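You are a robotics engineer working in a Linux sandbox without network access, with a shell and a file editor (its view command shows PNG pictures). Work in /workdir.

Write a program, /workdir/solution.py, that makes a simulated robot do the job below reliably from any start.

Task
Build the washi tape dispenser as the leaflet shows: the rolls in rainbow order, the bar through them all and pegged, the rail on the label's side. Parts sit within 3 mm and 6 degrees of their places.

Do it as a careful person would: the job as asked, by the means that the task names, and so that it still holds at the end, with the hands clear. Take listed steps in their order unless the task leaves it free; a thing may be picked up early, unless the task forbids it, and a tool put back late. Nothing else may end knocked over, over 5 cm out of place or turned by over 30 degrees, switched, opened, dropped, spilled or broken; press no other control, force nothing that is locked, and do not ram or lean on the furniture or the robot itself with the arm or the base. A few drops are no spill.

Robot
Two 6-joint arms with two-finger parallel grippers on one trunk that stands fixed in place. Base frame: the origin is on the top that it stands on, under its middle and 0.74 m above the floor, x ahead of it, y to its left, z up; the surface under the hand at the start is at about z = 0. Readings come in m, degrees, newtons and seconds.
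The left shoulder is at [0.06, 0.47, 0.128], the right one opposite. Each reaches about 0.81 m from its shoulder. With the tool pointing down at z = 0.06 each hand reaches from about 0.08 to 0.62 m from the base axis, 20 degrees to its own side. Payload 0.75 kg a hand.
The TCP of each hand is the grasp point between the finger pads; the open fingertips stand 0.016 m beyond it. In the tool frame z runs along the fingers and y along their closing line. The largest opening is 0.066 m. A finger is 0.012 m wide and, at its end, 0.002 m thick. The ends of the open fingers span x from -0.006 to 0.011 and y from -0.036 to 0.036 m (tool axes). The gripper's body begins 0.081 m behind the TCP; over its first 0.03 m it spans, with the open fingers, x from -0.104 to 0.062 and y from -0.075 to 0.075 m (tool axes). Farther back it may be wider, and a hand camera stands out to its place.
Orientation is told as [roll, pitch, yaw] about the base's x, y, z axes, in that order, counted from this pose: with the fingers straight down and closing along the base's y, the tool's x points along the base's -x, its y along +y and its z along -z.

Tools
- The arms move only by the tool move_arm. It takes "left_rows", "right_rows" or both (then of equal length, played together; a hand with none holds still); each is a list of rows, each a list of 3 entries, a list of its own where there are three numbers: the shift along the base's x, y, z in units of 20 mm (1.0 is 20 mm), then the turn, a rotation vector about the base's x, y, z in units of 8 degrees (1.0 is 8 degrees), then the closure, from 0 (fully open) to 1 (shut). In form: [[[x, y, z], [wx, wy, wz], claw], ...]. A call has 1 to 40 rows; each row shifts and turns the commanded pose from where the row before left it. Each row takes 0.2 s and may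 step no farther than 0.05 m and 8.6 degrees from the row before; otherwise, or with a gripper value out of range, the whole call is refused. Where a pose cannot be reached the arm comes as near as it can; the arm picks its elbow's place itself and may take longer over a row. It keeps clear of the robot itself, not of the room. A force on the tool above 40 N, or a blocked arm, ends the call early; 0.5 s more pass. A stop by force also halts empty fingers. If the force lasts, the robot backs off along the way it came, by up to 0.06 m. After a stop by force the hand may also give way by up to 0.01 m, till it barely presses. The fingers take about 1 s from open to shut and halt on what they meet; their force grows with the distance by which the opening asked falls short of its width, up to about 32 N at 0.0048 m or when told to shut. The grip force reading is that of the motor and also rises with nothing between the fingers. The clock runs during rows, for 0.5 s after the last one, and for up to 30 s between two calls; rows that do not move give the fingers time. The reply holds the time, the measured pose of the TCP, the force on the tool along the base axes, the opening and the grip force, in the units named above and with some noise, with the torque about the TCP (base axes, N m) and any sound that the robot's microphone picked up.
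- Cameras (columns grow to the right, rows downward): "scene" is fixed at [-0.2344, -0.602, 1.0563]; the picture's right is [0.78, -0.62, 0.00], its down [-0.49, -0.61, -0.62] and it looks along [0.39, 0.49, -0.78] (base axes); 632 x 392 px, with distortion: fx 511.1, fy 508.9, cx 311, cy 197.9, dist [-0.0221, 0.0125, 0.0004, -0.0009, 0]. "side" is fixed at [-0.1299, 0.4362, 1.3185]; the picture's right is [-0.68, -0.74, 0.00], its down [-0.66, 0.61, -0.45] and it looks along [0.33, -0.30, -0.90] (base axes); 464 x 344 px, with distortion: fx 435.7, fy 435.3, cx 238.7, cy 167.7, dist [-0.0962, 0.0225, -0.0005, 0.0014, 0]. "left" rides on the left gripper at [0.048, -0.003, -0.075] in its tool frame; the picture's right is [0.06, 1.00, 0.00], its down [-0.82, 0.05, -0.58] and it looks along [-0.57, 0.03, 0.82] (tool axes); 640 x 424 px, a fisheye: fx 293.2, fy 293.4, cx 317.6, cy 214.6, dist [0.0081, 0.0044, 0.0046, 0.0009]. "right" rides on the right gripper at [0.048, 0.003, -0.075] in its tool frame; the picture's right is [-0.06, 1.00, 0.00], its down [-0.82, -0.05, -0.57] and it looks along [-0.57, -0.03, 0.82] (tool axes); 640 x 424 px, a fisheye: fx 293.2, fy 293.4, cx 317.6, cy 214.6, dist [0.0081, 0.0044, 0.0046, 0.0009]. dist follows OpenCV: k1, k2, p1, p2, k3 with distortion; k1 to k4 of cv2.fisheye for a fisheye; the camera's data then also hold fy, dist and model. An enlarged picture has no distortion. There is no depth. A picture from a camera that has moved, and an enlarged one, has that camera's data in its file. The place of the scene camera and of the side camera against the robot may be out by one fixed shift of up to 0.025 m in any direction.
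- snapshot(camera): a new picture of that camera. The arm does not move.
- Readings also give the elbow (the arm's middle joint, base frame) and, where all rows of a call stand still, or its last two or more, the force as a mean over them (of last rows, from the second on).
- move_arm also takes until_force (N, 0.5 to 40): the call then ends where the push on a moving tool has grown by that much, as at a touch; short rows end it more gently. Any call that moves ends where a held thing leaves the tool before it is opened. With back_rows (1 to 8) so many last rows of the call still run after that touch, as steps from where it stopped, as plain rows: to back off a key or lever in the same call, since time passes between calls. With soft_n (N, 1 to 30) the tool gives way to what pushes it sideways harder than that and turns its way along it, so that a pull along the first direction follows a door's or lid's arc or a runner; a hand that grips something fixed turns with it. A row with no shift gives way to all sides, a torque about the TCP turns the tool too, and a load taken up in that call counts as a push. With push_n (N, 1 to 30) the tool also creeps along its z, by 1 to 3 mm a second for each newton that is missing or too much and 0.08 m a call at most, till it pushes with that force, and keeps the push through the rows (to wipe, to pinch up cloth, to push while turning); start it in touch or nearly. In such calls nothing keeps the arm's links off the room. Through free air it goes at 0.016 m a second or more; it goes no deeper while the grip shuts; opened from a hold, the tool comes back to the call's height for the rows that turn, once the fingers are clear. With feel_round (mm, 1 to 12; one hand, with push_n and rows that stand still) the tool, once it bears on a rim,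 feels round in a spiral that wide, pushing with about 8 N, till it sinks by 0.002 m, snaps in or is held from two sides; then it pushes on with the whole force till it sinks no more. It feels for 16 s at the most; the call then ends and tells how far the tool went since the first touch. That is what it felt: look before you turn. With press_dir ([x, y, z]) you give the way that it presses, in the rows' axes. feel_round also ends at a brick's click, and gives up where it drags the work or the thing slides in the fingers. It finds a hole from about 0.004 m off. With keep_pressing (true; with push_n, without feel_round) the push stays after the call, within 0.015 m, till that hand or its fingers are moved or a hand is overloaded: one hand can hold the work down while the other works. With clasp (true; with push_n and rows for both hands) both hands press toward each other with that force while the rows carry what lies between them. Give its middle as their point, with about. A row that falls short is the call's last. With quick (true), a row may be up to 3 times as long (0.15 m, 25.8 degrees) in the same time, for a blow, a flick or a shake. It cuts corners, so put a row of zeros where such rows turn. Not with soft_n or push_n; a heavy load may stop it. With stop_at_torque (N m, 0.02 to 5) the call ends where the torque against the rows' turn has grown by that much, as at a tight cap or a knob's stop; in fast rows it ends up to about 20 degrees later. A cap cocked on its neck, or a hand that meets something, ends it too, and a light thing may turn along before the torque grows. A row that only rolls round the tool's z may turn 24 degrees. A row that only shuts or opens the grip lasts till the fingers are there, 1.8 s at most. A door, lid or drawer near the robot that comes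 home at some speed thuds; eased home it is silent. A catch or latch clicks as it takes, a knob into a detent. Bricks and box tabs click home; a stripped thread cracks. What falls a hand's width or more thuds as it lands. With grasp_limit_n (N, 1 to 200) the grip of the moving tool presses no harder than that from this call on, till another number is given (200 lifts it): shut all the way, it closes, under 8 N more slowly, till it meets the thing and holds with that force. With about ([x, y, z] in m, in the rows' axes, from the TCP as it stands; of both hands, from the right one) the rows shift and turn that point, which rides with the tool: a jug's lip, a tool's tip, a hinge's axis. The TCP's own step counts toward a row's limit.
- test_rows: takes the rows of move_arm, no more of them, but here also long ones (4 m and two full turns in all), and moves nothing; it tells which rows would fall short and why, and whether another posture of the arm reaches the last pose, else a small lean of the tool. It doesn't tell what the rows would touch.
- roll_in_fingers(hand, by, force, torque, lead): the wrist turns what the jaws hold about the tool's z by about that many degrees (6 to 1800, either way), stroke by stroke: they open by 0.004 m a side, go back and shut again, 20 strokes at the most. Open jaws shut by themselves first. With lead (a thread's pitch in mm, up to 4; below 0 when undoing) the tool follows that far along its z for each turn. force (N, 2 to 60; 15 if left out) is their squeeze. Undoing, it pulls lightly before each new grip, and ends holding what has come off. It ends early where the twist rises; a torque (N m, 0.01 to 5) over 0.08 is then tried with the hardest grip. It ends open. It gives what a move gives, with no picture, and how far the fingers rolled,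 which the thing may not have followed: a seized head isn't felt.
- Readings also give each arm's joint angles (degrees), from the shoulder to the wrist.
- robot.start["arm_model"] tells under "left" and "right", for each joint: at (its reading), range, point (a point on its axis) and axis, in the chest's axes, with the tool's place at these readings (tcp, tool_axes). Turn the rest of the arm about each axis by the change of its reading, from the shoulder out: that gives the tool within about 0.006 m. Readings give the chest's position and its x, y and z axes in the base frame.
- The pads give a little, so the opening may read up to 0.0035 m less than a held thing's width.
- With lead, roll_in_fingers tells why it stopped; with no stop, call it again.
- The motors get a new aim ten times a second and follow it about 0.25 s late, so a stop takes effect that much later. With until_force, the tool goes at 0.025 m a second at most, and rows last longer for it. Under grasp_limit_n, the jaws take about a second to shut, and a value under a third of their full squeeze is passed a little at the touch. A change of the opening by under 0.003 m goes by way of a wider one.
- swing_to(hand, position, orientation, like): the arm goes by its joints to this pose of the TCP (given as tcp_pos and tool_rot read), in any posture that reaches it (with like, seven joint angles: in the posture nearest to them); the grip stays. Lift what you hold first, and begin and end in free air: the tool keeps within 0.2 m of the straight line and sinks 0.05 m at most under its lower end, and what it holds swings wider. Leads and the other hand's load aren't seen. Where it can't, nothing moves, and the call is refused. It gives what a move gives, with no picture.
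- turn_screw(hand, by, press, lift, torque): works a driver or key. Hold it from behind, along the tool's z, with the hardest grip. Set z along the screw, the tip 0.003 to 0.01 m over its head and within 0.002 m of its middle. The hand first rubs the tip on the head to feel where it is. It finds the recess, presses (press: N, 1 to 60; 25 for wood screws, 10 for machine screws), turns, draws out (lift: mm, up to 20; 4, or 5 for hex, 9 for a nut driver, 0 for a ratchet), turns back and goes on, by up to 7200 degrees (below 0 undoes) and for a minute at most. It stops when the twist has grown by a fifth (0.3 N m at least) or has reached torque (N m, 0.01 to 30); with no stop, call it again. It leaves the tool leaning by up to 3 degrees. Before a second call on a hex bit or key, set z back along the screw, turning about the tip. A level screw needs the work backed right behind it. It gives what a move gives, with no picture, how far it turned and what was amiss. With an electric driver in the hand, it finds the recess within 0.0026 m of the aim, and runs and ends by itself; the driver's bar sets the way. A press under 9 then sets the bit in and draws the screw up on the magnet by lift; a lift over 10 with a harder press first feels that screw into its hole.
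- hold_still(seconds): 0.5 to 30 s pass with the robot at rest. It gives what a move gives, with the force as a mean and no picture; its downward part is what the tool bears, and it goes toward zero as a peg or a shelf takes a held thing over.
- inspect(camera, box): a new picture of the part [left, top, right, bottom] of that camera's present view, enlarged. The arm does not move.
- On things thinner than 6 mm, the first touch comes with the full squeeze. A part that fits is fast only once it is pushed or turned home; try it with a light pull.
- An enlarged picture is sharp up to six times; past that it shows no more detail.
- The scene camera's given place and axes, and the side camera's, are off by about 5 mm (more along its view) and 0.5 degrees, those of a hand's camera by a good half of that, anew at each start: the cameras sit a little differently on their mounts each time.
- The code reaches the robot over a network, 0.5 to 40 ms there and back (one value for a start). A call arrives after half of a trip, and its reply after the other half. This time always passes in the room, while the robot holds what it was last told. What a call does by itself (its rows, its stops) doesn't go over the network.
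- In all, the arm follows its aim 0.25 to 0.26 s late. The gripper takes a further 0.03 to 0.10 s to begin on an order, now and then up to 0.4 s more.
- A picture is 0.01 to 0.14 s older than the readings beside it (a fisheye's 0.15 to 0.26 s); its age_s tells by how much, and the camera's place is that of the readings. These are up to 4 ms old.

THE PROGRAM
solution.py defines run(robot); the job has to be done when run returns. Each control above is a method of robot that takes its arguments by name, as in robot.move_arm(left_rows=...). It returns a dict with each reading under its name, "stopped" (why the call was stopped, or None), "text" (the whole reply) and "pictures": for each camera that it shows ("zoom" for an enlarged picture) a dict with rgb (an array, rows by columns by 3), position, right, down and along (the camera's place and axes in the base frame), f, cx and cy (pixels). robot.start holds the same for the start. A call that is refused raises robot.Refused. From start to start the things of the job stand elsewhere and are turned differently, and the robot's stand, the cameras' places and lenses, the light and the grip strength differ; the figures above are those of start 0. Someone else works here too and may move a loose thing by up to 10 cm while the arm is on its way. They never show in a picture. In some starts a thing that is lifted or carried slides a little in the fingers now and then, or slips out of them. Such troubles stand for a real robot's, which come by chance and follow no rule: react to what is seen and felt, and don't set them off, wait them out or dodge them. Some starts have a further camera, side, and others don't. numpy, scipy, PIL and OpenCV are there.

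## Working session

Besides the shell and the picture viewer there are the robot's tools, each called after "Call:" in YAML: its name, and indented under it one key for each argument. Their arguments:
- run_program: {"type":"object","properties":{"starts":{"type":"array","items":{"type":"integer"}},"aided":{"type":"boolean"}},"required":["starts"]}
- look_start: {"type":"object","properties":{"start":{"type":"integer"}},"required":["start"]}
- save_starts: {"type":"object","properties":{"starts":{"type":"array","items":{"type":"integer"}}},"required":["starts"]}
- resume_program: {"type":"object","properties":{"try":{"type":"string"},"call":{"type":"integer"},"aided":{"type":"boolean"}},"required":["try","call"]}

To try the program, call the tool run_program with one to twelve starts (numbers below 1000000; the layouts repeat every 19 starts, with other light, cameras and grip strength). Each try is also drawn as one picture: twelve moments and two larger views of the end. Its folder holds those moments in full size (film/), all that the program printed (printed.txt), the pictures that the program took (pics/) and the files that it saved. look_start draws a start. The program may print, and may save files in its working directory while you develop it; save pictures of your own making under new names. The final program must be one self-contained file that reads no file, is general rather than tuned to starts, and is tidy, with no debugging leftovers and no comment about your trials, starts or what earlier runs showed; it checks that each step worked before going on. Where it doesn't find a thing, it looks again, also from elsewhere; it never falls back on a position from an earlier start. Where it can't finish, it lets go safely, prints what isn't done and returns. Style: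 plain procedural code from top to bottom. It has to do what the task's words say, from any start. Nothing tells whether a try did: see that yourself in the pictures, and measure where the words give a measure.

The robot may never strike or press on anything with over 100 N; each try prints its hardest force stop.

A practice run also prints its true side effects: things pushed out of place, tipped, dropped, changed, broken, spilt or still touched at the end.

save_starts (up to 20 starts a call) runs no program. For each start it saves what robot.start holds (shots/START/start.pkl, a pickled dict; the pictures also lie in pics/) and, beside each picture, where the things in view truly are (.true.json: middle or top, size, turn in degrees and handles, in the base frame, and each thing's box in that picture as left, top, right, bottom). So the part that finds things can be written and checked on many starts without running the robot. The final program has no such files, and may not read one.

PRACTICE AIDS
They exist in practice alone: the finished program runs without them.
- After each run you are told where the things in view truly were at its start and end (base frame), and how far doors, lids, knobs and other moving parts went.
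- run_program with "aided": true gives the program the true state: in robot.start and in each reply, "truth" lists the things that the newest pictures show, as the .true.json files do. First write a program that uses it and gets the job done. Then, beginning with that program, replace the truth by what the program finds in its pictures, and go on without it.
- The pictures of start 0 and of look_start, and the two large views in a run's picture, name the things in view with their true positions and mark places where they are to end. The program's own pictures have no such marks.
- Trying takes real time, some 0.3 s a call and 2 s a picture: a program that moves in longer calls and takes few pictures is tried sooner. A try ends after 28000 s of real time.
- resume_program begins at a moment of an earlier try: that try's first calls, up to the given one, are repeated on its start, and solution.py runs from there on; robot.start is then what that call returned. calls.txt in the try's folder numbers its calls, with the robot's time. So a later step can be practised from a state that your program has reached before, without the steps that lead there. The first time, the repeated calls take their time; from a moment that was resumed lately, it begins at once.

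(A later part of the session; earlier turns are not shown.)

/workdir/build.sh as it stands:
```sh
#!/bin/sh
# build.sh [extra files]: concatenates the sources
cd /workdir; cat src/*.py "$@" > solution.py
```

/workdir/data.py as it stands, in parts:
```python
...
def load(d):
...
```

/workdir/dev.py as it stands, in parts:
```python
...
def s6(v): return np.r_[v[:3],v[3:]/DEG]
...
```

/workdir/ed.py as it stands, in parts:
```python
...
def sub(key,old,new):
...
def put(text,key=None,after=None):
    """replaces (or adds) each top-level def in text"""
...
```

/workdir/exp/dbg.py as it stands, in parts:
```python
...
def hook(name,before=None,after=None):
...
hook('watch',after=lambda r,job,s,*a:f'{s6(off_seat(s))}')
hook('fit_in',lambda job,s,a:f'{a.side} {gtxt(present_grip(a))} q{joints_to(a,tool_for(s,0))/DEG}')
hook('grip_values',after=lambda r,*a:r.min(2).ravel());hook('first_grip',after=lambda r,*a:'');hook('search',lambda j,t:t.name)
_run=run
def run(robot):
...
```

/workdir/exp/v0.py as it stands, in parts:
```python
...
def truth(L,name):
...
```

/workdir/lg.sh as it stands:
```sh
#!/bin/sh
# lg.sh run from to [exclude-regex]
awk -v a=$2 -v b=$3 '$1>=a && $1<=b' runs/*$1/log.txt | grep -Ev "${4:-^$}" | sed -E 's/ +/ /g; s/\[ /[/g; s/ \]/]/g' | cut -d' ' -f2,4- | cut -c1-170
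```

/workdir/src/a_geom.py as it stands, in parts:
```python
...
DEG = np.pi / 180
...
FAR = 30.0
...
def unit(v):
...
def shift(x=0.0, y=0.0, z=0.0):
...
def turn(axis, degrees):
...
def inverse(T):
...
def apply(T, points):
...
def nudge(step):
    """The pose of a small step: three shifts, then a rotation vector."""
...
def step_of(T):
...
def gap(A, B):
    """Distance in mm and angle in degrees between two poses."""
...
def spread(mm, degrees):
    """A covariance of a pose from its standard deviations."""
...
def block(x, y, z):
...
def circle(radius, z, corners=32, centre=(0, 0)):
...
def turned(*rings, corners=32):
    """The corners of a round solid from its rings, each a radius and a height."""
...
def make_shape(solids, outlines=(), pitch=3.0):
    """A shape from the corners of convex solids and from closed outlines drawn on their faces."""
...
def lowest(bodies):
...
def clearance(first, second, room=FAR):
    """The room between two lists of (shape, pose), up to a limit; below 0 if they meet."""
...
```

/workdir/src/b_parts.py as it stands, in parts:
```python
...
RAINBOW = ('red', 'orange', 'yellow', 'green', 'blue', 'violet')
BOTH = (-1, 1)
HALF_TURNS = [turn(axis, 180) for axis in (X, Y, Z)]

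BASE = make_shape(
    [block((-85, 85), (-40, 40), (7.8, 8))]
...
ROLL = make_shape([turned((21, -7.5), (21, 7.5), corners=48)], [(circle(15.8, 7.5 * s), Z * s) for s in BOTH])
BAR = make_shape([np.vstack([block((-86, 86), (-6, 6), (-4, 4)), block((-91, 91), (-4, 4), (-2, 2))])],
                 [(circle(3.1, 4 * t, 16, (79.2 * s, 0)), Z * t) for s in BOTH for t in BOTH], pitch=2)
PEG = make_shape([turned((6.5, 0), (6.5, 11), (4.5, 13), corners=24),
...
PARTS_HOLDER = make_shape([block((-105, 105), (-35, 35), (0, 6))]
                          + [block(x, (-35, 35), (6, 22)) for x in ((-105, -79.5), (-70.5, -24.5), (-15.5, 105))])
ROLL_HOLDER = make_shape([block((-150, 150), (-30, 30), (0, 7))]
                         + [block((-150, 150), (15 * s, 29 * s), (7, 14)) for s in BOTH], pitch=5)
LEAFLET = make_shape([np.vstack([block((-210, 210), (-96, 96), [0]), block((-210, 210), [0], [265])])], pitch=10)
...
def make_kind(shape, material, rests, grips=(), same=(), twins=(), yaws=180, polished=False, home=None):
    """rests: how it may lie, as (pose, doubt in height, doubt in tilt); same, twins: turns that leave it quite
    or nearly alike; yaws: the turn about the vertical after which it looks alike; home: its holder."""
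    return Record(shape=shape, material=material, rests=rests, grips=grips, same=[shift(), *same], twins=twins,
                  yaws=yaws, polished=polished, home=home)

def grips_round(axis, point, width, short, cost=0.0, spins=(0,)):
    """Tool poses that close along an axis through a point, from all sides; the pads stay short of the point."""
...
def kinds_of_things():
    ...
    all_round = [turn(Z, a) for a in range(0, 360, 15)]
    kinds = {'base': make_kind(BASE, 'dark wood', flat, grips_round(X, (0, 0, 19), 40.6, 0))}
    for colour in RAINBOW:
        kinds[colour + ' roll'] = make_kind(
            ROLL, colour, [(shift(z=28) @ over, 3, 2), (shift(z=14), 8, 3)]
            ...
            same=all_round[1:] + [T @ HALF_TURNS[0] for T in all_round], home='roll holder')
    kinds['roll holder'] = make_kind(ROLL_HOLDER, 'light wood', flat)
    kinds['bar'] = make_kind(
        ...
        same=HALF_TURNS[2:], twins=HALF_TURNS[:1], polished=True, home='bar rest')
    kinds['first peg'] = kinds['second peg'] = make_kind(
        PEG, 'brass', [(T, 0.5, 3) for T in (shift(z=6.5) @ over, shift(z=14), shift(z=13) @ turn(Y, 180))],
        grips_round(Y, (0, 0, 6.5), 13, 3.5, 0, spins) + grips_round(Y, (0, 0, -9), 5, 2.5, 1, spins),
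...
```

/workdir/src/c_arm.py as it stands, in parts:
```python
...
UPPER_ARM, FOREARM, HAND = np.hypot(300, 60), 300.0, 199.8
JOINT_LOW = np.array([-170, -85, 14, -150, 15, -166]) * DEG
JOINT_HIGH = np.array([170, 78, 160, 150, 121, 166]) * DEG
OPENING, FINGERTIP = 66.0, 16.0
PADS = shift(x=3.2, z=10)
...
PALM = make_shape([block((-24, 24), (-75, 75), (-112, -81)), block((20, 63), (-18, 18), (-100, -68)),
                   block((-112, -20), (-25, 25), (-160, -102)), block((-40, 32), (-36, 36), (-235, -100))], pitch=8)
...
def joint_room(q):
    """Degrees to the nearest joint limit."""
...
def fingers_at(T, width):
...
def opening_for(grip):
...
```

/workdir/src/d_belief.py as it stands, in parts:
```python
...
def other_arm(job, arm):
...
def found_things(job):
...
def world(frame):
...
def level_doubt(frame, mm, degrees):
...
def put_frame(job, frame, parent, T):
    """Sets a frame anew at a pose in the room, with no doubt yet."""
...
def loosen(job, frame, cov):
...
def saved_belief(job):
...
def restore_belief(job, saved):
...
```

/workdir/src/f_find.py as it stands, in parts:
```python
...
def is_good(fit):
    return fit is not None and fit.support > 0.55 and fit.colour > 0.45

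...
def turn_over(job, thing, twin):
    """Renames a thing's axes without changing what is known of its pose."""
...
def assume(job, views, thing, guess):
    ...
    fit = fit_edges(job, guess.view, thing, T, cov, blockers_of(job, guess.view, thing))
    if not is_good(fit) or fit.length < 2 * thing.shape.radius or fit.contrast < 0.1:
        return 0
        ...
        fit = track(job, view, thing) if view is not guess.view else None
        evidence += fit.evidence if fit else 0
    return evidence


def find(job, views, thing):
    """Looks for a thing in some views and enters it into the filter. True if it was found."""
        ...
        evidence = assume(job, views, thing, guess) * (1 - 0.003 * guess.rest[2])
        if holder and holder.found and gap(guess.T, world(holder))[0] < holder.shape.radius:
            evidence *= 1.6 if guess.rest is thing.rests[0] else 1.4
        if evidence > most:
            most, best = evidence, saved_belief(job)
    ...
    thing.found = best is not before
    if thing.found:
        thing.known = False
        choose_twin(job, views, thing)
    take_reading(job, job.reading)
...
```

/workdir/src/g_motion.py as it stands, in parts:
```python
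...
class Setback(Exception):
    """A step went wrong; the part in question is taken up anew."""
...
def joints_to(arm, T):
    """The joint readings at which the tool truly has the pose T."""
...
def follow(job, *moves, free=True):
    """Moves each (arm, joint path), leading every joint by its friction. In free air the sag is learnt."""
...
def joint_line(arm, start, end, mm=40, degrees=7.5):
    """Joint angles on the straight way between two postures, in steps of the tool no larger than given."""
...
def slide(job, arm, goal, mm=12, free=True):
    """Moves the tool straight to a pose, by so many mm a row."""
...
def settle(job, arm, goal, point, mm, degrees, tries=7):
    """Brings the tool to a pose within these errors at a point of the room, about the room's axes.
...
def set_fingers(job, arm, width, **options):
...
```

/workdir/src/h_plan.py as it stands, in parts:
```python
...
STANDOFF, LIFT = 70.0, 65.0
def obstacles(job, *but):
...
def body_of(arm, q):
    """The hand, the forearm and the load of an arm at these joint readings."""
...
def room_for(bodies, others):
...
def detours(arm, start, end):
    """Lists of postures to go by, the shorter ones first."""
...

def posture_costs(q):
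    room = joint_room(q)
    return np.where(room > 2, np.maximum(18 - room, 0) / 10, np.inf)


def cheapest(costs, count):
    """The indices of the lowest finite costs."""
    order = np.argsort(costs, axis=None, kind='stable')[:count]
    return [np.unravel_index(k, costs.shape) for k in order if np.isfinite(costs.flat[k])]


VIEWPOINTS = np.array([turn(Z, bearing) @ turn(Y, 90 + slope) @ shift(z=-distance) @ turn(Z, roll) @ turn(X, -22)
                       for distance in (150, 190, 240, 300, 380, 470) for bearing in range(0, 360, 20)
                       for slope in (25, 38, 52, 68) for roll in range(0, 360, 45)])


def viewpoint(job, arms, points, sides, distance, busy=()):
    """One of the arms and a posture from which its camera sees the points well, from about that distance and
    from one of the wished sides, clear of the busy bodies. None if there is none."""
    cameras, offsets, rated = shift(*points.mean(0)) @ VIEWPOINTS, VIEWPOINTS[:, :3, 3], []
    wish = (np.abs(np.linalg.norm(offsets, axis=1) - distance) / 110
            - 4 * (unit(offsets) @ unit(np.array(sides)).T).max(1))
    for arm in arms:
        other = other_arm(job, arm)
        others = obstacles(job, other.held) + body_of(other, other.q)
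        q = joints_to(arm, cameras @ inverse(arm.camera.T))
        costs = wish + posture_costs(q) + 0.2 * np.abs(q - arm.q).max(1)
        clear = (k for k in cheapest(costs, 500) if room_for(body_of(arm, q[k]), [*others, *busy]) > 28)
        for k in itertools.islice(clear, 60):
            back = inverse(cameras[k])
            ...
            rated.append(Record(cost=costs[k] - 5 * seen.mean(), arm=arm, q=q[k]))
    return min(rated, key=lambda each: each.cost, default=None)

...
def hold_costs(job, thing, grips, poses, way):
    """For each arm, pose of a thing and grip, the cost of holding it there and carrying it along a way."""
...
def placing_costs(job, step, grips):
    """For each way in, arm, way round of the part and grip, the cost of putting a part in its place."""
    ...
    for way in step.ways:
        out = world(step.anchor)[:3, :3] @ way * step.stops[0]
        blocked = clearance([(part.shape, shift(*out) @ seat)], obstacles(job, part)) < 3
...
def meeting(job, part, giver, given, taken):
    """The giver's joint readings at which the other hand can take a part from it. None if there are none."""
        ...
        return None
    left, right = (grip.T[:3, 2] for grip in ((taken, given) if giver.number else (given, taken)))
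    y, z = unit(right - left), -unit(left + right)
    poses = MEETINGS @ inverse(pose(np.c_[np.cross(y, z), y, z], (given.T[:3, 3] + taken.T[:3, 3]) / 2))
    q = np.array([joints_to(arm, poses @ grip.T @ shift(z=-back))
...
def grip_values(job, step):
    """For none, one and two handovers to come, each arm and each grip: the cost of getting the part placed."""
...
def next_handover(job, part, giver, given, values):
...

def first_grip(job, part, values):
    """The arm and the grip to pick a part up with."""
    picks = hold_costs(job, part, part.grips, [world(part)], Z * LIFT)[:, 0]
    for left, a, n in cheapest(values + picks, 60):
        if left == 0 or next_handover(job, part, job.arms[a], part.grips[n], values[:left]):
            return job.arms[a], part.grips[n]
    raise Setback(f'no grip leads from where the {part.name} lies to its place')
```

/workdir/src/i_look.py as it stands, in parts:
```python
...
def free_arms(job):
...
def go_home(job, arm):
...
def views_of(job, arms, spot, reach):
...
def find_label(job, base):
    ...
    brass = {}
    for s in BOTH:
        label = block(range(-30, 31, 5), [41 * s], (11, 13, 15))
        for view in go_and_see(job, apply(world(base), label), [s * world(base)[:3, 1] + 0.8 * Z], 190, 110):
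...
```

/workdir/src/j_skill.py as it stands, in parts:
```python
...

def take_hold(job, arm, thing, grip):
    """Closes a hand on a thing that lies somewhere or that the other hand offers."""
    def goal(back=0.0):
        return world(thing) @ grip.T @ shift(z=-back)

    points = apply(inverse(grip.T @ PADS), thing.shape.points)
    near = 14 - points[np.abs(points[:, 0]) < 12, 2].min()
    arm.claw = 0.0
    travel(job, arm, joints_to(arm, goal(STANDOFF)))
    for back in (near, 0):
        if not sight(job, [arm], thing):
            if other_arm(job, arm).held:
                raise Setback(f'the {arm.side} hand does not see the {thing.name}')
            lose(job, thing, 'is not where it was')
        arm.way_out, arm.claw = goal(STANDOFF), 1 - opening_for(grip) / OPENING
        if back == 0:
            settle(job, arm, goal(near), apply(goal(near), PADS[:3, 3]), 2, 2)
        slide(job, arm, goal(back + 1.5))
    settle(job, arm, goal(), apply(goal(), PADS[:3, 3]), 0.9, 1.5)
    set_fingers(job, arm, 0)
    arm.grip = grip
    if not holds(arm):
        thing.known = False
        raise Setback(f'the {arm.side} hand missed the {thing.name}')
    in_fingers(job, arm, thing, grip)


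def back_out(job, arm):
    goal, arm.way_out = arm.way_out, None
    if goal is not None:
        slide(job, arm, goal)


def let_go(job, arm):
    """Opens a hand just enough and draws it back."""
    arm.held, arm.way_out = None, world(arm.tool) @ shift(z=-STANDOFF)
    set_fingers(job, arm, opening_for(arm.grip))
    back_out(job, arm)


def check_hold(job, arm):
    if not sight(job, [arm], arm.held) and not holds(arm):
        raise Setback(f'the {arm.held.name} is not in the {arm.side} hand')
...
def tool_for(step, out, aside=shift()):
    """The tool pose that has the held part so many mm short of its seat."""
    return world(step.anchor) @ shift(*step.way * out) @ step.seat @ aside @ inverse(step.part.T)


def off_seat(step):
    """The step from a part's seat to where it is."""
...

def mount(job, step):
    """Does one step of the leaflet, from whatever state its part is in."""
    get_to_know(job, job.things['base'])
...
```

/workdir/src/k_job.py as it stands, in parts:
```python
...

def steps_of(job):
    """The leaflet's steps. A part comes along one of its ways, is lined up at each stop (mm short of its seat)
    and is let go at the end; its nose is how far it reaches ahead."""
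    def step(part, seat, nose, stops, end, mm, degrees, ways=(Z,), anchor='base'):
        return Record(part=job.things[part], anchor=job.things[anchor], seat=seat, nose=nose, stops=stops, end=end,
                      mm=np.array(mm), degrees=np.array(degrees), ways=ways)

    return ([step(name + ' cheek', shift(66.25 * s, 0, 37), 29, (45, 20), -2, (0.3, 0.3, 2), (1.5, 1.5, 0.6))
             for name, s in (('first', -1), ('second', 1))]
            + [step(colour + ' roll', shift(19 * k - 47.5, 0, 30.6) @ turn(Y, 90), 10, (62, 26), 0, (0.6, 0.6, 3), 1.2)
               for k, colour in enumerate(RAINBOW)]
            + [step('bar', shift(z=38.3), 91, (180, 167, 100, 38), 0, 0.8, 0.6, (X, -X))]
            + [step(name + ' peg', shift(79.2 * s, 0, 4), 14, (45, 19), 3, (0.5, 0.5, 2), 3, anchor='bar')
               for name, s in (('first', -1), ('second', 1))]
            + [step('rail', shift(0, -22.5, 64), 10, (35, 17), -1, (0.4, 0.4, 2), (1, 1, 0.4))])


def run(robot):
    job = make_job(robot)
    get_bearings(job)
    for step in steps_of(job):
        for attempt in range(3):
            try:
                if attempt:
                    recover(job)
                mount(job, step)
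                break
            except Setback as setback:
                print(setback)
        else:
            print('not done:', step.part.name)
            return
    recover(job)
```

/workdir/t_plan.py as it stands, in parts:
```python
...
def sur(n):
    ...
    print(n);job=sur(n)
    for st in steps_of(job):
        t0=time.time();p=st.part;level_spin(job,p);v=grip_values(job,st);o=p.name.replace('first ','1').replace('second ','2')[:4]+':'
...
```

View /workdir/v/a.png

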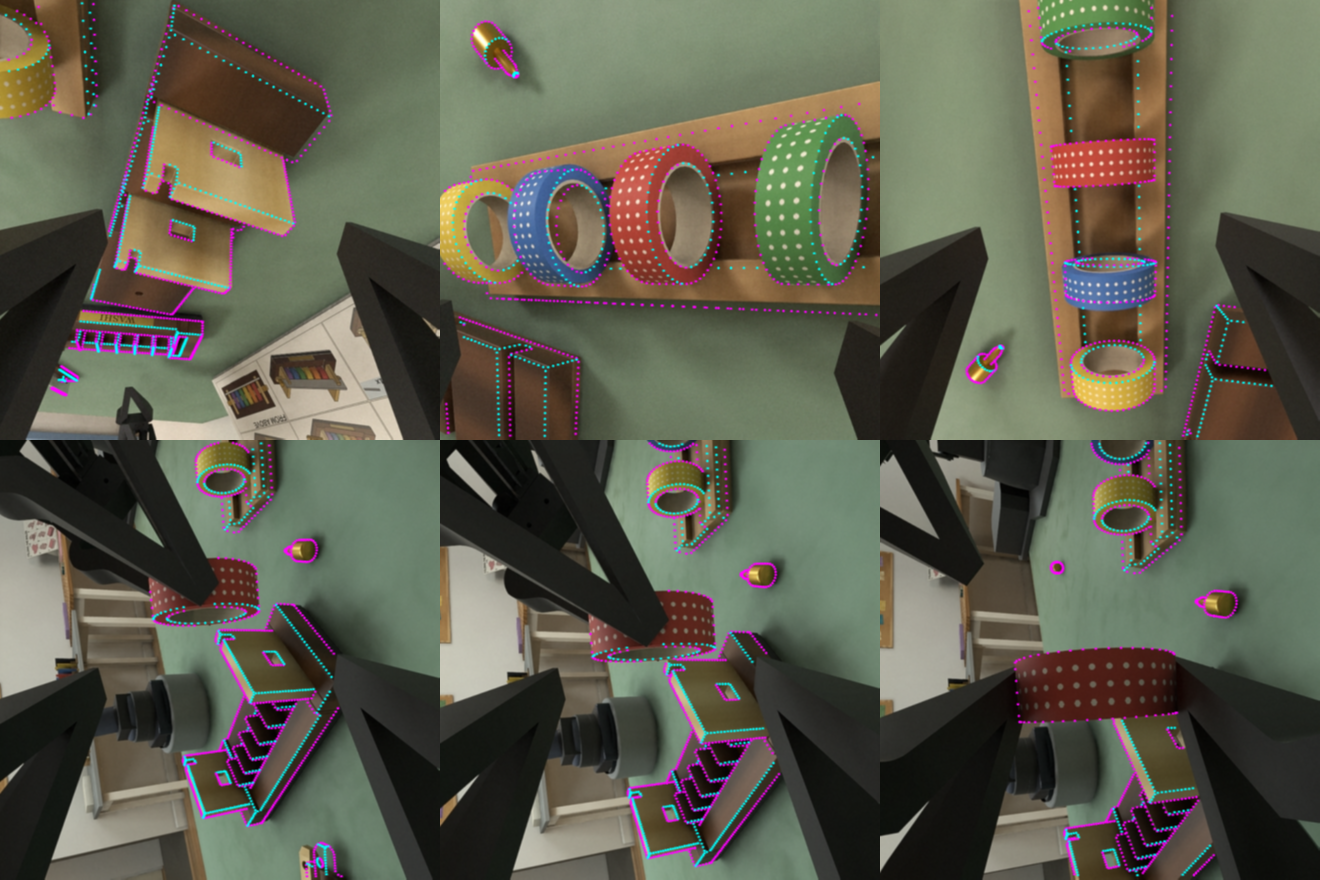

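```bash
cd /workdir
python3 - <<'E'
from ed import *
s=open('src/b_parts.py').read()
a=s.index("BASE = make");b=s.index("BAR = make")
s=s[:a]+'''POCKET_PITCH, CHEEK_X, HOLE_X = 19.15, 66.2, 79.2
BASE = make_shape(
    [block((-85, 85), (-39.8, 39.8), (7.4, 8))]
    + [block((-59, 59), (17.6 * s, 39.8 * s), (8, 19)) for s in BOTH]
    + [block((a * s, b * s), (-39.8, 39.8), (8, 23)) for s in BOTH for a, b in ((59, 61.7), (70.7, 85))]
    + [block((61.7 * s, 70.7 * s), (30.6 * t, 39.8 * t), (8, 23)) for s in BOTH for t in BOTH]
    + [np.vstack([block((-1.45, 1.45), (-14, 14), (8, 25.5)), block((-0.4, 0.4), (-14, 14), [29])])
       + X * k * POCKET_PITCH for k in range(-3, 4)])
CHEEK = make_shape(
    [block((-4, 4), (-30, 30), (-28.4, 20.8))] + [block((-4, 4), y, (20.8, 28.9)) for y in ((-30, -25.3), (-20, 30))],
    [(block([4 * s], (-7, 7), (-3.7, 6.4))[[0, 1, 3, 2]], X * s) for s in BOTH], pitch=2)
ROLL = make_shape([turned((21, -7.5), (21, 7.5), corners=48)], [(circle(16, 7.5 * s), Z * s) for s in BOTH])
'''+s[b:]
s=s.replace("(79.2 * s, 0)), Z","(HOLE_X * s, 0)), Z").replace("((-105, -79.5), (-70.5, -24.5), (-15.5, 105))","((-105, -80), (-70, -25), (-15, 105))")
s=s.replace("block((-150, 150), (-30, 30), (0, 7))]\n                         + [block((-150, 150), (15 * s, 29 * s), (7, 14)) for s in BOTH], pitch=5)","block((-150, 150), (15 * s, 29 * s), (7, 14)) for s in BOTH], pitch=5)")
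s=s.replace("grips_round(X, (0, 0, 19), 40.6, 0)","grips_round(X, (0, 0, 23), 41.2, 0)")
open('src/b_parts.py','w').write(s)
sub('f',"return fit is not None and fit.support > 0.55 and fit.colour > 0.45","return fit is not None and fit.support > 0.55 and fit.colour > (0.25 if fit.support > 0.72 else 0.45)")
sub('f',"    if not is_good(fit) or fit.length < 2 * thing.shape.radius or fit.contrast < 0.1:","    if not is_good(fit) or fit.length < 2 * thing.shape.radius or fit.colour < 0.45 or fit.contrast < 0.1:")
sub('f',"""        evidence += fit.evidence if fit else 0
    return evidence
""","""        evidence += fit.evidence if fit else 0
    double = any(each.shape is thing.shape and gap(world(each), world(thing))[0] < 0.5 * thing.shape.radius
                 for each in found_things(job))
    return 0 if double else evidence
""")
put('''def route(job, arm, end):
    """A path of joint readings through free air to a posture, or None."""
    other = other_arm(job, arm)
    others = obstacles(job, arm.held, other.held) + body_of(other, other.q)
    ends = [(q, room_for(body_of(arm, q), others)) for q in (arm.q, end)]
    for detour in detours(arm, arm.q, end):
        corners = [arm.q, *(np.clip(q, JOINT_LOW, JOINT_HIGH) for q in detour), end]
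        legs = list(zip(corners, corners[1:]))
        if all(room_for(body_of(arm, q), others) > min(22, *(room - 2 + 50 * np.abs(q - at).max() for at, room in ends))
               for a, b in legs for q in joint_line(arm, a, b, 20)):
            return [q for a, b in legs for q in joint_line(arm, a, b) + [b]][:-1]
    return None


def travel(job, arm, end):
    path = route(job, arm, end)
    if path is None:
        raise Setback(f'the {arm.side} arm has no free way')
    follow(job, (arm, path))''',after='detours')
sub('h',"    return min(rated, key=lambda each: each.cost, default=None)","    rated.sort(key=lambda each: each.cost)\n    return next((each for each in rated[:3] + rated[3::4] if route(job, each.arm, each.q)), None)")
put('''def posture_costs(q):
    room = joint_room(q)
    return np.where(room > 1, np.maximum(18 - room, 0) ** 2 / 70, np.inf)


def crowding(tool, grip, way, others):
    """The cost of how near a hand comes to other things at a grip, on its way there and with its load."""
    fingers = fingers_at(tool, opening_for(grip)) + fingers_at(tool, grip.width)
    if lowest(fingers) < 0.2 or lowest([(PALM, tool)]) < 10:
        return np.inf
    carried = [shift(*way * k) @ tool for k in np.linspace(0, 1, int(np.linalg.norm(way) / 45) + 2)[1:]]
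    near = clearance(fingers + [finger for T in carried for finger in fingers_at(T, grip.width)], others, 8)
    if near < 1:
        return np.inf
    far = clearance([(PALM, T) for T in [tool, tool @ shift(z=-STANDOFF), *carried]], others, 24)
    return (8 - near) ** 2 / 16 + (24 - far) ** 2 / 60 if far > 7 else np.inf


def handover_costs(given, taken):
    """A guess at how well each of some grips can hand a part over to each of others."""
    def apart(depth, first=0, second=0):
        return cdist(*([apply(grip.T, (3, s * grip.width / 2, depth)) for grip in grips]
                       for grips, s in ((given, first), (taken, second))))

    angle = np.arccos(np.clip(np.inner(*([grip.T[:3, 2] for grip in grips] for grips in (given, taken))), -1, 1)) / DEG
    pads = np.min([apart(10, *sides) for sides in itertools.product(BOTH, BOTH)], 0)
    knuckles, palms = apart(-40), apart(-100)
    costs = 4 + (np.maximum(angle - 110, 0) / 25) ** 2 + (np.maximum(185 - palms, 0) / 25) ** 2
    return np.where((pads > 13) & (knuckles > 60) & (palms > 130), costs + np.maximum(25 - pads, 0) / 4, np.inf)''')
sub('h',"""    left, right = (grip.T[:3, 2] for grip in ((taken, given) if giver.number else (given, taken)))
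    y, z = unit(right - left), -unit(left + right)
""","""    left, right = (taken.T, given.T) if giver.number else (given.T, taken.T)
    y = unit(apply(left, -HAND * Z) - apply(right, -HAND * Z))
    z = unit(np.cross(y, np.cross(y, left[:3, 2] + right[:3, 2] + 0.01 * left[:3, 0])))
""")
put('''def take_hold(job, arm, thing, grip):
    """Closes a hand on a thing that lies somewhere or that the other hand offers."""
    def goal(back=0.0):
        return world(thing) @ grip.T @ shift(z=-back)

    points = apply(inverse(grip.T @ PADS), thing.shape.points)
    near, offered = 14 - points[np.abs(points[:, 0]) < 15, 2].min(), other_arm(job, arm).held
    arm.claw = 0.0
    travel(job, arm, joints_to(arm, goal(STANDOFF)))
    for back in (near, 1.5):
        if not sight(job, arm, thing, neighbours=back == near and not offered):
            if offered:
                raise Setback(f'the {arm.side} hand does not see the {thing.name}')
            lose(job, thing, 'is not where it was')
        if not offered and clearance(fingers_at(goal(), opening_for(grip)), obstacles(job, thing)) < -0.5:
            raise Setback(f'there is no room for that grip on the {thing.name}')
        arm.way_out, arm.claw = goal(STANDOFF), 1 - opening_for(grip) / OPENING
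        if back < near:
            settle(job, arm, goal(near), goal(near)[:3, 3], 3, 2.5)
        slide(job, arm, goal(back))
    settle(job, arm, goal(), apply(goal(), PADS[:3, 3]), 0.8 if grip.width < 14 else 1.2, 1.5)
    set_fingers(job, arm, 0)
    arm.grip = grip
    if not holds(arm):
        thing.known = False
        raise Setback(f'the {arm.side} hand missed the {thing.name}')
    in_fingers(job, arm, thing, grip)


def sight(job, arm, thing, neighbours=False):
    """Corrects the pose of a thing before the fingers by a new view; says whether it showed."""
    views = views_of(job, [arm], apply(world(arm.tool), 40 * Z), 90 if neighbours else 70)
    shown = any(map(is_good, tracks(job, views, thing)))
    for each in found_things(job) if shown and neighbours else []:
        if each is not thing and clearance([(each.shape, world(each))], [(thing.shape, world(thing))], 45) < 45:
            tracks(job, views, each)
    return shown


def short_of(step):
    """How far a part is from its seat along its way in."""
    return step.seat[:3, :3] @ off_seat(step)[:3] @ step.way


def watch(job, step, arms):
    """Corrects the poses of a part and of what it goes into by new views; says whether the part showed."""
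    views, base = views_of(job, arms, mouth_of(step, step.gates[0] + 15), 80), job.things['base']
    if not any(map(is_good, tracks(job, views, base))):
        lose(job, base, 'is not where it was')
    if step.anchor is not base:
        tracks(job, views, step.anchor)
    return any(map(is_good, tracks(job, views, step.part)))


def post_watcher(job, step, arm):
    """Brings the idle hand to where its camera sees the part go in. Returns the arms that watch."""
    tools = [tool_for(step, out) for out in np.linspace(0, step.start, 5)] + [tool_for(step, 0) @ shift(z=-STANDOFF)]
    points = np.vstack([mouth_of(step, step.gates[0] + out) + circle(5, 2, 4) for out in (3, 12, 25)])
    across = world(step.anchor)[:3, 1]
    point = viewpoint(job, free_arms(job), points, [0.7 * Z + s * across for s in BOTH], 150,
                      [body for T in tools for body in body_of(arm, joints_to(arm, T))[:4]])
    if point is None:
        return [arm]
    travel(job, point.arm, point.q)
    return [arm, point.arm]


def line_up(job, step, arms, out, aside):
    """Holds the part still and in line, so far short of its seat."""
    for _ in range(2):
        if not watch(job, step, arms):
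            raise Setback(f'the {step.part.name} does not show in the hand')
        if not settle(job, arms[0], tool_for(step, out, aside), mouth_of(step, out), step.mm, step.degrees):
            break


def pass_gate(job, step, arms, gate):
    """Guides the part's leading end through an opening. Where it meets the rim, tries again a little aside."""
    for k in (0, 0, 1, -1, 0, 2, -2):
        aside = nudge(k * step.grope)
        slide(job, arms[0], tool_for(step, gate + 5, aside))
        line_up(job, step, arms, gate + 5, aside)
        slide(job, arms[0], tool_for(step, gate - 10, aside), 4, free=False)
        watch(job, step, arms)
        if short_of(step) < gate - 4.5:
            return
    raise Setback(f'the {step.part.name} does not go in')


def fit_in(job, step, arm):
    """Carries a part to its place, guides it in and lets go."""
    go_home(job, other_arm(job, arm))
    travel(job, arm, joints_to(arm, shift(z=25) @ tool_for(step, step.start)))
    arms = post_watcher(job, step, arm)
    watch(job, step, arms)
    slide(job, arm, tool_for(step, step.start))
    arm.way_out = tool_for(step, step.start)
    settle(job, arm, arm.way_out, mouth_of(step, step.start), step.mm + 1, step.degrees + 1)
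    for gate in step.gates:
        pass_gate(job, step, arms, gate)
    slide(job, arm, tool_for(step, step.end), 5, free=False)
    if not step.way[2]:
        settle(job, arm, tool_for(step, 0), world(arm.tool)[:3, 3], (1, 1, 3), 2, 3)
    put_frame(job, step.part, job.things['base'], world(step.anchor) @ step.seat)
    loosen(job, step.part, spread(1.5, np.degrees(1.2 / step.part.shape.radius)))
    let_go(job, arm)
    if not watch(job, step, arms):
        lose(job, step.part, 'is not in its place')''',after='off_seat')
sub('j',"if not sight(job, [arm], arm.held)","if not sight(job, arm, arm.held)")
sub('h',"way * step.stops[0]","way * step.start")
sub('j',"""    return world(step.anchor) @ shift(*step.way * out) @ step.seat @ aside @ inverse(step.part.T)""","""    return world(step.anchor) @ aside @ shift(*step.way * out) @ step.seat @ inverse(step.part.T)""")
sub('i',"""        for s in BOTH:
            views += go_and_see(job, apply(T""","""        for s in BOTH if thing.shape is CHEEK else [0]:
            views += go_and_see(job, apply(T""")
sub('f',"    if thing.found:\n        thing.known = False\n","    if thing.found:\n        thing.known = thing.shape in (ROLL, BAR) and False\n")
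sub('f',"thing.known = thing.shape in (ROLL, BAR) and False","thing.known = thing.shape is ROLL and abs(world(thing)[2, 2]) < 0.1")
put('''def steps_of(job):
    """The leaflet's steps. A part comes along one of its ways; start, gates and end are mm short of its seat:
    where it sets out, where its nose meets an opening and where it is let go. It is lined up within mm and
    degrees; grope is the step aside by which it feels for an opening."""
    def step(part, seat, nose, start, gates, end, mm, degrees, grope, ways=(Z,), anchor='base'):
        return Record(part=job.things[part], anchor=job.things[anchor], seat=seat, nose=nose, start=start, gates=gates,
                      end=end, mm=np.array(mm), degrees=np.array(degrees), grope=np.r_[grope, 0, 0, 0], ways=ways)

    ends = (('first', -1), ('second', 1))
    cheeks = [step(name + ' cheek', shift(CHEEK_X * s, 0, 37), 29, 45, [15], -3,
                   (0.35, 0.35, 2), (1.5, 1.5, 0.7), (0.5, 0.4, 0)) for name, s in ends]
    rolls = [step(colour + ' roll', shift(POCKET_PITCH * (k - 2.5), 0, 33) @ turn(Y, 90), 21, 60, [17], 0,
                  (0.5, 0.5, 3), 1.2, (0.6, 0, 0)) for k, colour in enumerate(RAINBOW)]
    bar = step('bar', shift(z=38), 91, 180, [161, 100, 29], 0, 0.8, 0.6, (0, 0, 1.2), ways=(X, -X))
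    pegs = [step(name + ' peg', shift(HOLE_X * s, 0, 4), 14, 45, [14], 3,
                 (0.5, 0.5, 2), 3, (0.7, 0.5, 0), anchor='bar') for name, s in ends]
    rail = step('rail', shift(0, -22.6, 64), 10, 35, [8], -2, (0.4, 0.4, 2), (1, 1, 0.4), (0.5, 0.5, 0))
    return [*cheeks, *rolls, bar, *pegs, rail]


def suits(job, steps, T):
    """Whether every step could be done at ease with the base at the pose T."""
    stages, base = [], job.things['base']
    for step in steps:
        stages.append((step, saved_belief(job)))
        put_frame(job, step.part, base, world(step.anchor) @ step.seat)
        step.part.found = True
    easy = True
    for step, stage in stages[::-1]:
        restore_belief(job, stage)
        base.T = T
        easy = easy and placing_costs(job, step, step.part.grips).min() < 5
    restore_belief(job, stages[0][1])
    return easy


def base_shift(job, steps):
    """The least slide of the base to where it suits: the arm, the grip and the poses on the way, or None."""
    base = job.things['base']
    others = obstacles(job, base)
    room = min(12, clearance([(BASE, base.T)], others) - 1)
    slides = np.array(list(itertools.product(range(-120, 121, 20), range(-120, 121, 20), range(-78, 79, 13))))
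    for x, y, yaw in slides[np.argsort(np.linalg.norm(slides / (45, 45, 28), axis=1))[1:700]]:
        poses = [shift(k * x, k * y) @ base.T @ turn(Z, k * yaw) for k in np.linspace(0, 1, 6)]
        if all(clearance([(BASE, T)], others) > room for T in poses) and all(suits(job, steps, T) for T in poses[-2:]):
            for a, n in cheapest(hold_costs(job, base, base.grips, poses, Z).max(1), 1):
                return job.arms[a], base.grips[n], poses
    return None


def make_room(job, steps):
    """Slides the base a little if it stands where the hands could not do every step."""
    base = job.things['base']
    for _ in range(3):
        get_to_know(job, base)
        plan = None if suits(job, steps, base.T) else base_shift(job, steps)
        if plan is None:
            return
        arm, grip, poses = plan
        go_home(job, other_arm(job, arm))
        take_hold(job, arm, base, grip)
        start = world(arm.tool)
        follow(job, (arm, [joints_to(arm, T @ inverse(poses[0]) @ start) for T in poses[1:]]), free=False)
        slid = world(base)
        put_frame(job, base, None, shift(*slid[:2, 3]) @ turn(Z, np.arctan2(slid[1, 0], slid[0, 0]) / DEG))
        loosen(job, base, level_doubt(base, (4, 4, 0.1), (0.1, 0.1, 4)))
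        follow(job, (arm, [arm.q]), free=False)
        let_go(job, arm)
        base.found = sight(job, arm, base)''')
sub('k',"""    for step in steps_of(job):
        for attempt""","""    steps = steps_of(job)
    for step in steps:
        for attempt""")
sub('k',"""                mount(job, step)
""","""                if step is steps[0] and len(free_arms(job)) == 2:
                    make_room(job, steps)
                mount(job, step)
""")
s=open('t_plan.py').read().replace("    for st in steps_of(job):","""    t0=time.time();S=steps_of(job);b=job.things['base']
    if not suits(job,S,b.T):
        a,g,P=base_shift(job,S);print('  shift',a.side,s6(step_of(inverse(P[0])@P[-1])),round(time.time()-t0));b.T=P[-1]
    for st in S:""");open('t_plan.py','w').write(s)
E
export OMP_NUM_THREADS=1; rm runs/013*/st.pkl; (python3 t_plan.py 19 23 27 28 > v/1.txt 2>&1 &  python3 t_plan.py 31 34 35 36 > v/2.txt 2>&1; wait); cat v/1.txt v/2.txt | grep -v leaflet | sed 's#/[01]s##g';  python3 calib.py 'roll holder' 330 014_start{23,36,31,28}
```

```text
19
  shift right [ 0.  0.  0.  0.  0. 26.] 13
1che:L47R(1.3) 2che:L29(0.6) red :R15(1.0) oran:L45R(0.8) yell:R2(1.4) gree:R30(3.4) blue:R1(1.4) viol:R39(3.7) bar:R15(0.4) 1peg:NONE[ inf 1.84] 2peg:L17RL(2.8) rail:R1(0.1) 
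23
1che:R17(0.2) 2che:R6(0.0) red :R15(0.6) oran:L44R(0.8) yell:R14(0.8) gree:R36(2.8) blue:R5(0.9) viol:L30R(3.7) bar:R15(0.7) 1peg:L13R(4.3) 2peg:L9R(1.8) rail:R1(0.1) 
27
  shift right [ 0.06 20.   -0.03 -0.   -0.   13.  ] 10
1che:L17(0.1) 2che:L60R(2.5) red :L4R(1.2) oran:L45R(1.9) yell:R15(1.4) gree:R16(1.0) blue:R1(1.4) viol:L6R(2.3) bar:R15(0.4) 1peg:L11R(1.8) 2peg:L12R(1.8) rail:R1(0.1) 
28
1che:L28R(1.4) 2che:L29R(1.3) red :L6R(1.2) oran:L44R(1.9) yell:R15(0.8) gree:R28(2.6) blue:R6(1.4) viol:R32(3.7) bar:R15(0.4) 1peg:R18LR(1.9) 2peg:L4R(1.8) rail:R1(0.1) 
31
  shift right [  5.25 -39.65   0.01   0.    -0.    26.  ] 63
1che:L61R(1.4) 2che:L14(0.1) red :R31(1.2) oran:L45R(1.9) yell:R14(1.0) gree:L45R(0.8) blue:R11(1.0) viol:L30R(3.7) bar:R15(0.4) 1peg:R13LR(1.8) 2peg:L12R(1.8) rail:R3(0.1) 
34
  shift right [-9.68 17.5  -0.    0.    0.    0.  ] 8
1che:R61(2.3) 2che:L46R(2.9) red :R6(0.8) oran:L44R(0.9) yell:R15(0.8) gree:R30(3.3) blue:R15(1.0) viol:R36(3.7) bar:NONE[ inf 1.33] 1peg:L9R(1.8) 2peg:L3R(1.8) rail:R2(0.1) 
35
1che:L7(4.0) 2che:L14(0.2) red :L15(0.6) oran:L2R(0.8) yell:L10(0.8) gree:NONE[0.82 1.37] blue:L14R(2.3) viol:L0R(2.3) bar:L15(0.4) 1peg:R11(1.9) 2peg:L18(1.8) rail:R1(0.1) 
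36
1che:L16(0.1) 2che:L17(0.1) red :L30R(1.2) oran:L15(3.6) yell:R15(1.0) gree:L15(3.7) blue:L10(4.2) viol:L30(3.9) bar:NONE[ inf 0.39] 1peg:L11R(1.8) 2peg:L1R(1.8) rail:R1(0.1) 
3 views; bias px -0.93 [] x-150+0.00(94%); x150+0.00(0%); y15+0.46(55%); y29+0.44(93%); z7+1.86(90%); z14-1.82(78%)
```

```bash
cd /workdir && cat > /tmp/t.py <<'E'
import sys;sys.path.insert(0,'/workdir')
from t_plan import *
for n,name in ((34,'bar'),(36,'bar'),(19,'first peg'),(35,'green roll')):
    job=sur(n);b=job.things['base']
    if n==34: b.T=b.T@shift(-9.7,17.5)
    if n==19: b.T=b.T@turn(Z,26)
    for st in steps_of(job):
        if st.part.name==name: break
        put_frame(job,st.part,b,world(st.anchor)@st.seat)
    p=st.part;level_spin(job,p);v=grip_values(job,st);picks=hold_costs(job,p,p.grips,[world(p)],Z*LIFT)[:,0]
    print(n,name,world(p)[:3,3],world(p)[:3,2],'picks',np.isfinite(picks).sum(1),'places',np.isfinite(v[0]).sum(1))
    T=lambda g:f'{apply(g.T,PADS[:3,3]).round()}{g.T[:3,2]}{g.T[:3,1].round()}'
    for left,a,k in cheapest(v+picks,3):
        print('  ',left,a,T(p.grips[k]),(v+picks)[left,a,k])
        for l,m in cheapest(handover_costs([p.grips[k]],p.grips)+v[:left,1-a],2): print('     ',l,T(p.grips[m]),meeting(job,p,job.arms[a],p.grips[k],p.grips[m]) is not None)
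    if n==35: print([(t.name,world(t)[:3,3].round(),world(t)[:3,2]) for t in found_things(job) if t.shape is ROLL]);print([(t['centre'],t['tilt']) for t in job.truth.values() if 'tape' in t['name']])
E
python3 /tmp/t.py
```

```text
34 bar [  55.69 -287.64    4.18] [-0. -0.  1.] picks [0 0] places [ 0 28]
36 bar [ 184.42 -260.44    4.34] [ 0. -0.  1.] picks [0 0] places [ 0 28]
19 first peg [626.19 288.29   5.81] [-0.84  0.55  0.01] picks [4 0] places [  0 120]
   1 0 [ 2.  0. -8.][-0.87  0.   -0.5 ][ 0. -1. -0.] 13.68106961622918
      0 [-2.  0. 10.][ 0.5   0.   -0.87][ 0. -1.  0.] False
      0 [-2. -0. 10.][ 0.48  0.13 -0.87][ 0. -1.  0.] False
35 green roll [227.34 274.35  21.53] [-0.04  0.06  1.  ] picks [0 0] places [240 288]
[('red roll', array([147., -30.,  33.]), array([0.64, 0.77, 0.  ])), ('orange roll', array([159., -15.,  33.]), array([0.64, 0.77, 0.  ])), ('yellow roll', array([171.,  -0.,  33.]), array([0.64, 0.77, 0.  ])), ('green roll', array([227., 274.,  22.]), array([-0.04,  0.06,  1.  ])), ('blue roll', array([272., 185.,  26.]), array([-0.03,  0.02,  1.  ])), ('violet roll', array([210., 309.,  28.]), array([-0.13,  0.48,  0.87]))]
[([0.235, 0.252, 0.029], 90), ([0.203, 0.338, 0.03], 152), ([0.279, 0.159, 0.029], 90), ([0.222, 0.276, 0.022], 177), ([0.268, 0.186, 0.022], 180), ([0.205, 0.312, 0.027], 150)]
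```

```bash
cd /workdir && python3 - <<'E'
from ed import *
sub('f',"""        if holder and holder.found and gap(guess.T, world(holder))[0] < holder.shape.radius:
            evidence *= 1.6 if guess.rest is thing.rests[0] else 1.4
""","""        if holder and (not holder.found or gap(guess.T, world(holder))[0] < holder.shape.radius):
            evidence *= 1.7 if guess.rest is thing.rests[0] else 1.35
""")
sub('b','''    return Record(shape=shape, material=material, rests=rests, grips=grips, same''','''    grips = [grip for grip in grips if clearance(fingers_at(grip.T, grip.width + 3), [(shape, shift())], 1) > 0.8]
    return Record(shape=shape, material=material, rests=rests, grips=grips, same''')
s=open('src/b_parts.py').read()
a=s.index("    for colour in RAINBOW:\n        kinds[");b=s.index("    kinds['roll holder']")
s=s[:a]+'''    roll = make_kind(
        ROLL, None, [(shift(z=27) @ over, 4, 2), (shift(z=14), 8, 3)]
        + [(shift(z=27) @ turn(Y, 35 * s), 8, 20) for s in BOTH],
        grips_round(Y, (0, 0, 0), 42, 0, 0, spins) + grips_round(Y, (0, 0, 0), 42, 3.5, 3, spins)
        + grips_round(Z, (0, 0, 0), 15, 19.5, 3),
        same=all_round[1:] + [T @ HALF_TURNS[0] for T in all_round], home='roll holder')
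    kinds |= {colour + ' roll': Record(**vars(roll) | {'material': colour}) for colour in RAINBOW}
'''+s[b:]
s=s.replace("(shift(z=6.5) @ over, shift(z=14), shift(z=13) @ turn(Y, 180))","(shift(z=6.5) @ over, shift(z=13) @ turn(Y, 180), shift(z=14))")
open('src/b_parts.py','w').write(s)
put('''def first_grip(job, part, values):
    """The arm and the grip to pick a part up with: one that leads to its place, or else any."""
    picks = hold_costs(job, part, part.grips, [world(part)], Z * LIFT)[:, 0]
    for left, a, n in cheapest(values + picks, 60):
        if left == 0 or next_handover(job, part, job.arms[a], part.grips[n], values[:left]):
            return job.arms[a], part.grips[n]
    for a, n in cheapest(picks, 1):
        return job.arms[a], part.grips[n]
    raise Setback(f'no hand can get at the {part.name}')


def resting_place(job, arm):
    """A pose for what a hand holds on a free spot of the table, between the arms if that can be."""
    part, others = arm.held, obstacles(job, arm.held)
    lying = [shift(z=1.5 - lowest([(part.shape, rest @ same)])) @ turn(Z, yaw) @ rest @ same
             for rest, _, _ in part.rests[:2] for same in [*part.same, *part.twins] for yaw in range(0, 360, 30)]
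    spots = np.array(list(itertools.product(range(140, 520, 40), range(-400, 401, 40))))
    for spot in spots[np.argsort(np.linalg.norm(spots - (260, 0), axis=1))]:
        if clearance([(part.shape, shift(*spot) @ T) for T in lying[:6]], others) >= FAR:
            poses = shift(*spot) @ np.array(lying)
            for k, _ in cheapest(hold_costs(job, part, [present_grip(arm)], poses, Z * LIFT)[arm.number], 1):
                return poses[k]
    raise Setback(f'there is no room to lay the {part.name} down')''')
put('''def put_down(job, arm):
    part, T = arm.held, resting_place(job, arm)
    go_home(job, other_arm(job, arm))
    travel(job, arm, joints_to(arm, shift(z=LIFT) @ T @ inverse(part.T)))
    slide(job, arm, T @ inverse(part.T), free=False)
    put_frame(job, part, None, T)
    part.found = False
    let_go(job, arm)


def hand_over(job, step, giver):
    """Passes a part to the other hand; if that would lead nowhere, lays it down to be taken anew."""
    taker = other_arm(job, giver)
    plan = next_handover(job, step.part, giver, present_grip(giver), grip_values(job, step)[:2])
    if plan is None:
        put_down(job, giver)
        return
    go_home(job, taker)
    travel(job, giver, plan[1])
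    check_hold(job, giver)
    take_hold(job, taker, step.part, plan[0])
    let_go(job, giver)


def mount(job, step):
    """Does one step of the leaflet, from whatever state its part is in."""
    get_to_know(job, job.things['base'])
    for _ in range(6):
        if len(free_arms(job)) == 2:
            pick_up(job, step)
        arm = next(arm for arm in job.arms if arm.held)
        check_hold(job, arm)
        for way, same, _ in cheapest(placing_costs(job, step, [present_grip(arm)])[:, arm.number], 1):
            step.way = step.ways[way]
            turn_over(job, step.part, inverse(step.part.same[same]))
            fit_in(job, step, arm)
            if not is_seated(step):
                raise Setback(f'the {step.part.name} does not sit right')
            return
        hand_over(job, step, arm)
    raise Setback(f'no hand can put the {step.part.name} in')''',after='present_grip')
s=open('exp/dbg.py').read()
s=s.replace("_run=run","hook('put_down',lambda j,a:a.side);hook('base_shift',after=lambda r,*a:r and f'{s6(step_of(inverse(r[2][0])@r[2][-1]))}');hook('pass_gate',lambda j,s,a,g:g)\n_run=run")
open('exp/dbg.py','w').write(s)
open('exp/noroll.py','w').write("\n_steps_of=steps_of\ndef steps_of(job): return [s for s in _steps_of(job) if 'roll' not in s.part.name]\n")
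E
export OMP_NUM_THREADS=1; rm runs/013_start3[46]/st.pkl; (python3 t_plan.py 34 > v/1.txt 2>&1 &  python3 t_plan.py 35 36 > v/2.txt 2>&1; wait); cat v/1.txt v/2.txt | grep -v leaflet | sed 's#/[012]s##g'; ./build.sh exp/rec.py exp/dbg.py exp/noroll.py
```

```text
34
  shift right [-9.72 17.48  0.01  0.    0.    0.  ] 10
1che:R61(2.3) 2che:L46R(2.8) red :R9(0.7) oran:L43R(0.8) yell:R16(0.8) gree:R30(3.3) blue:R15(0.9) viol:R36(3.7) bar:R15(1.4) 1peg:L8R(1.8) 2peg:L3R(1.8) rail:R2(0.1) 
35
1che:L7(4.0) 2che:L14(0.2) red :L15(0.6) oran:L2R(0.8) yell:L10(0.8) gree:L4R(2.1) blue:L14R(2.3) viol:L0R(2.3) bar:L15(0.4) 1peg:R11(1.9) 2peg:L18(1.8) rail:R1(0.1) 
36
1che:L16(0.2) 2che:L16(0.2) red :L30R(1.2) oran:L15(3.6) yell:R15(1.0) gree:L15(3.8) blue:L15(4.3) viol:L30(3.9) bar:R15(0.4) 1peg:L11R(1.8) 2peg:L1R(1.8) rail:R1(0.1) 
```

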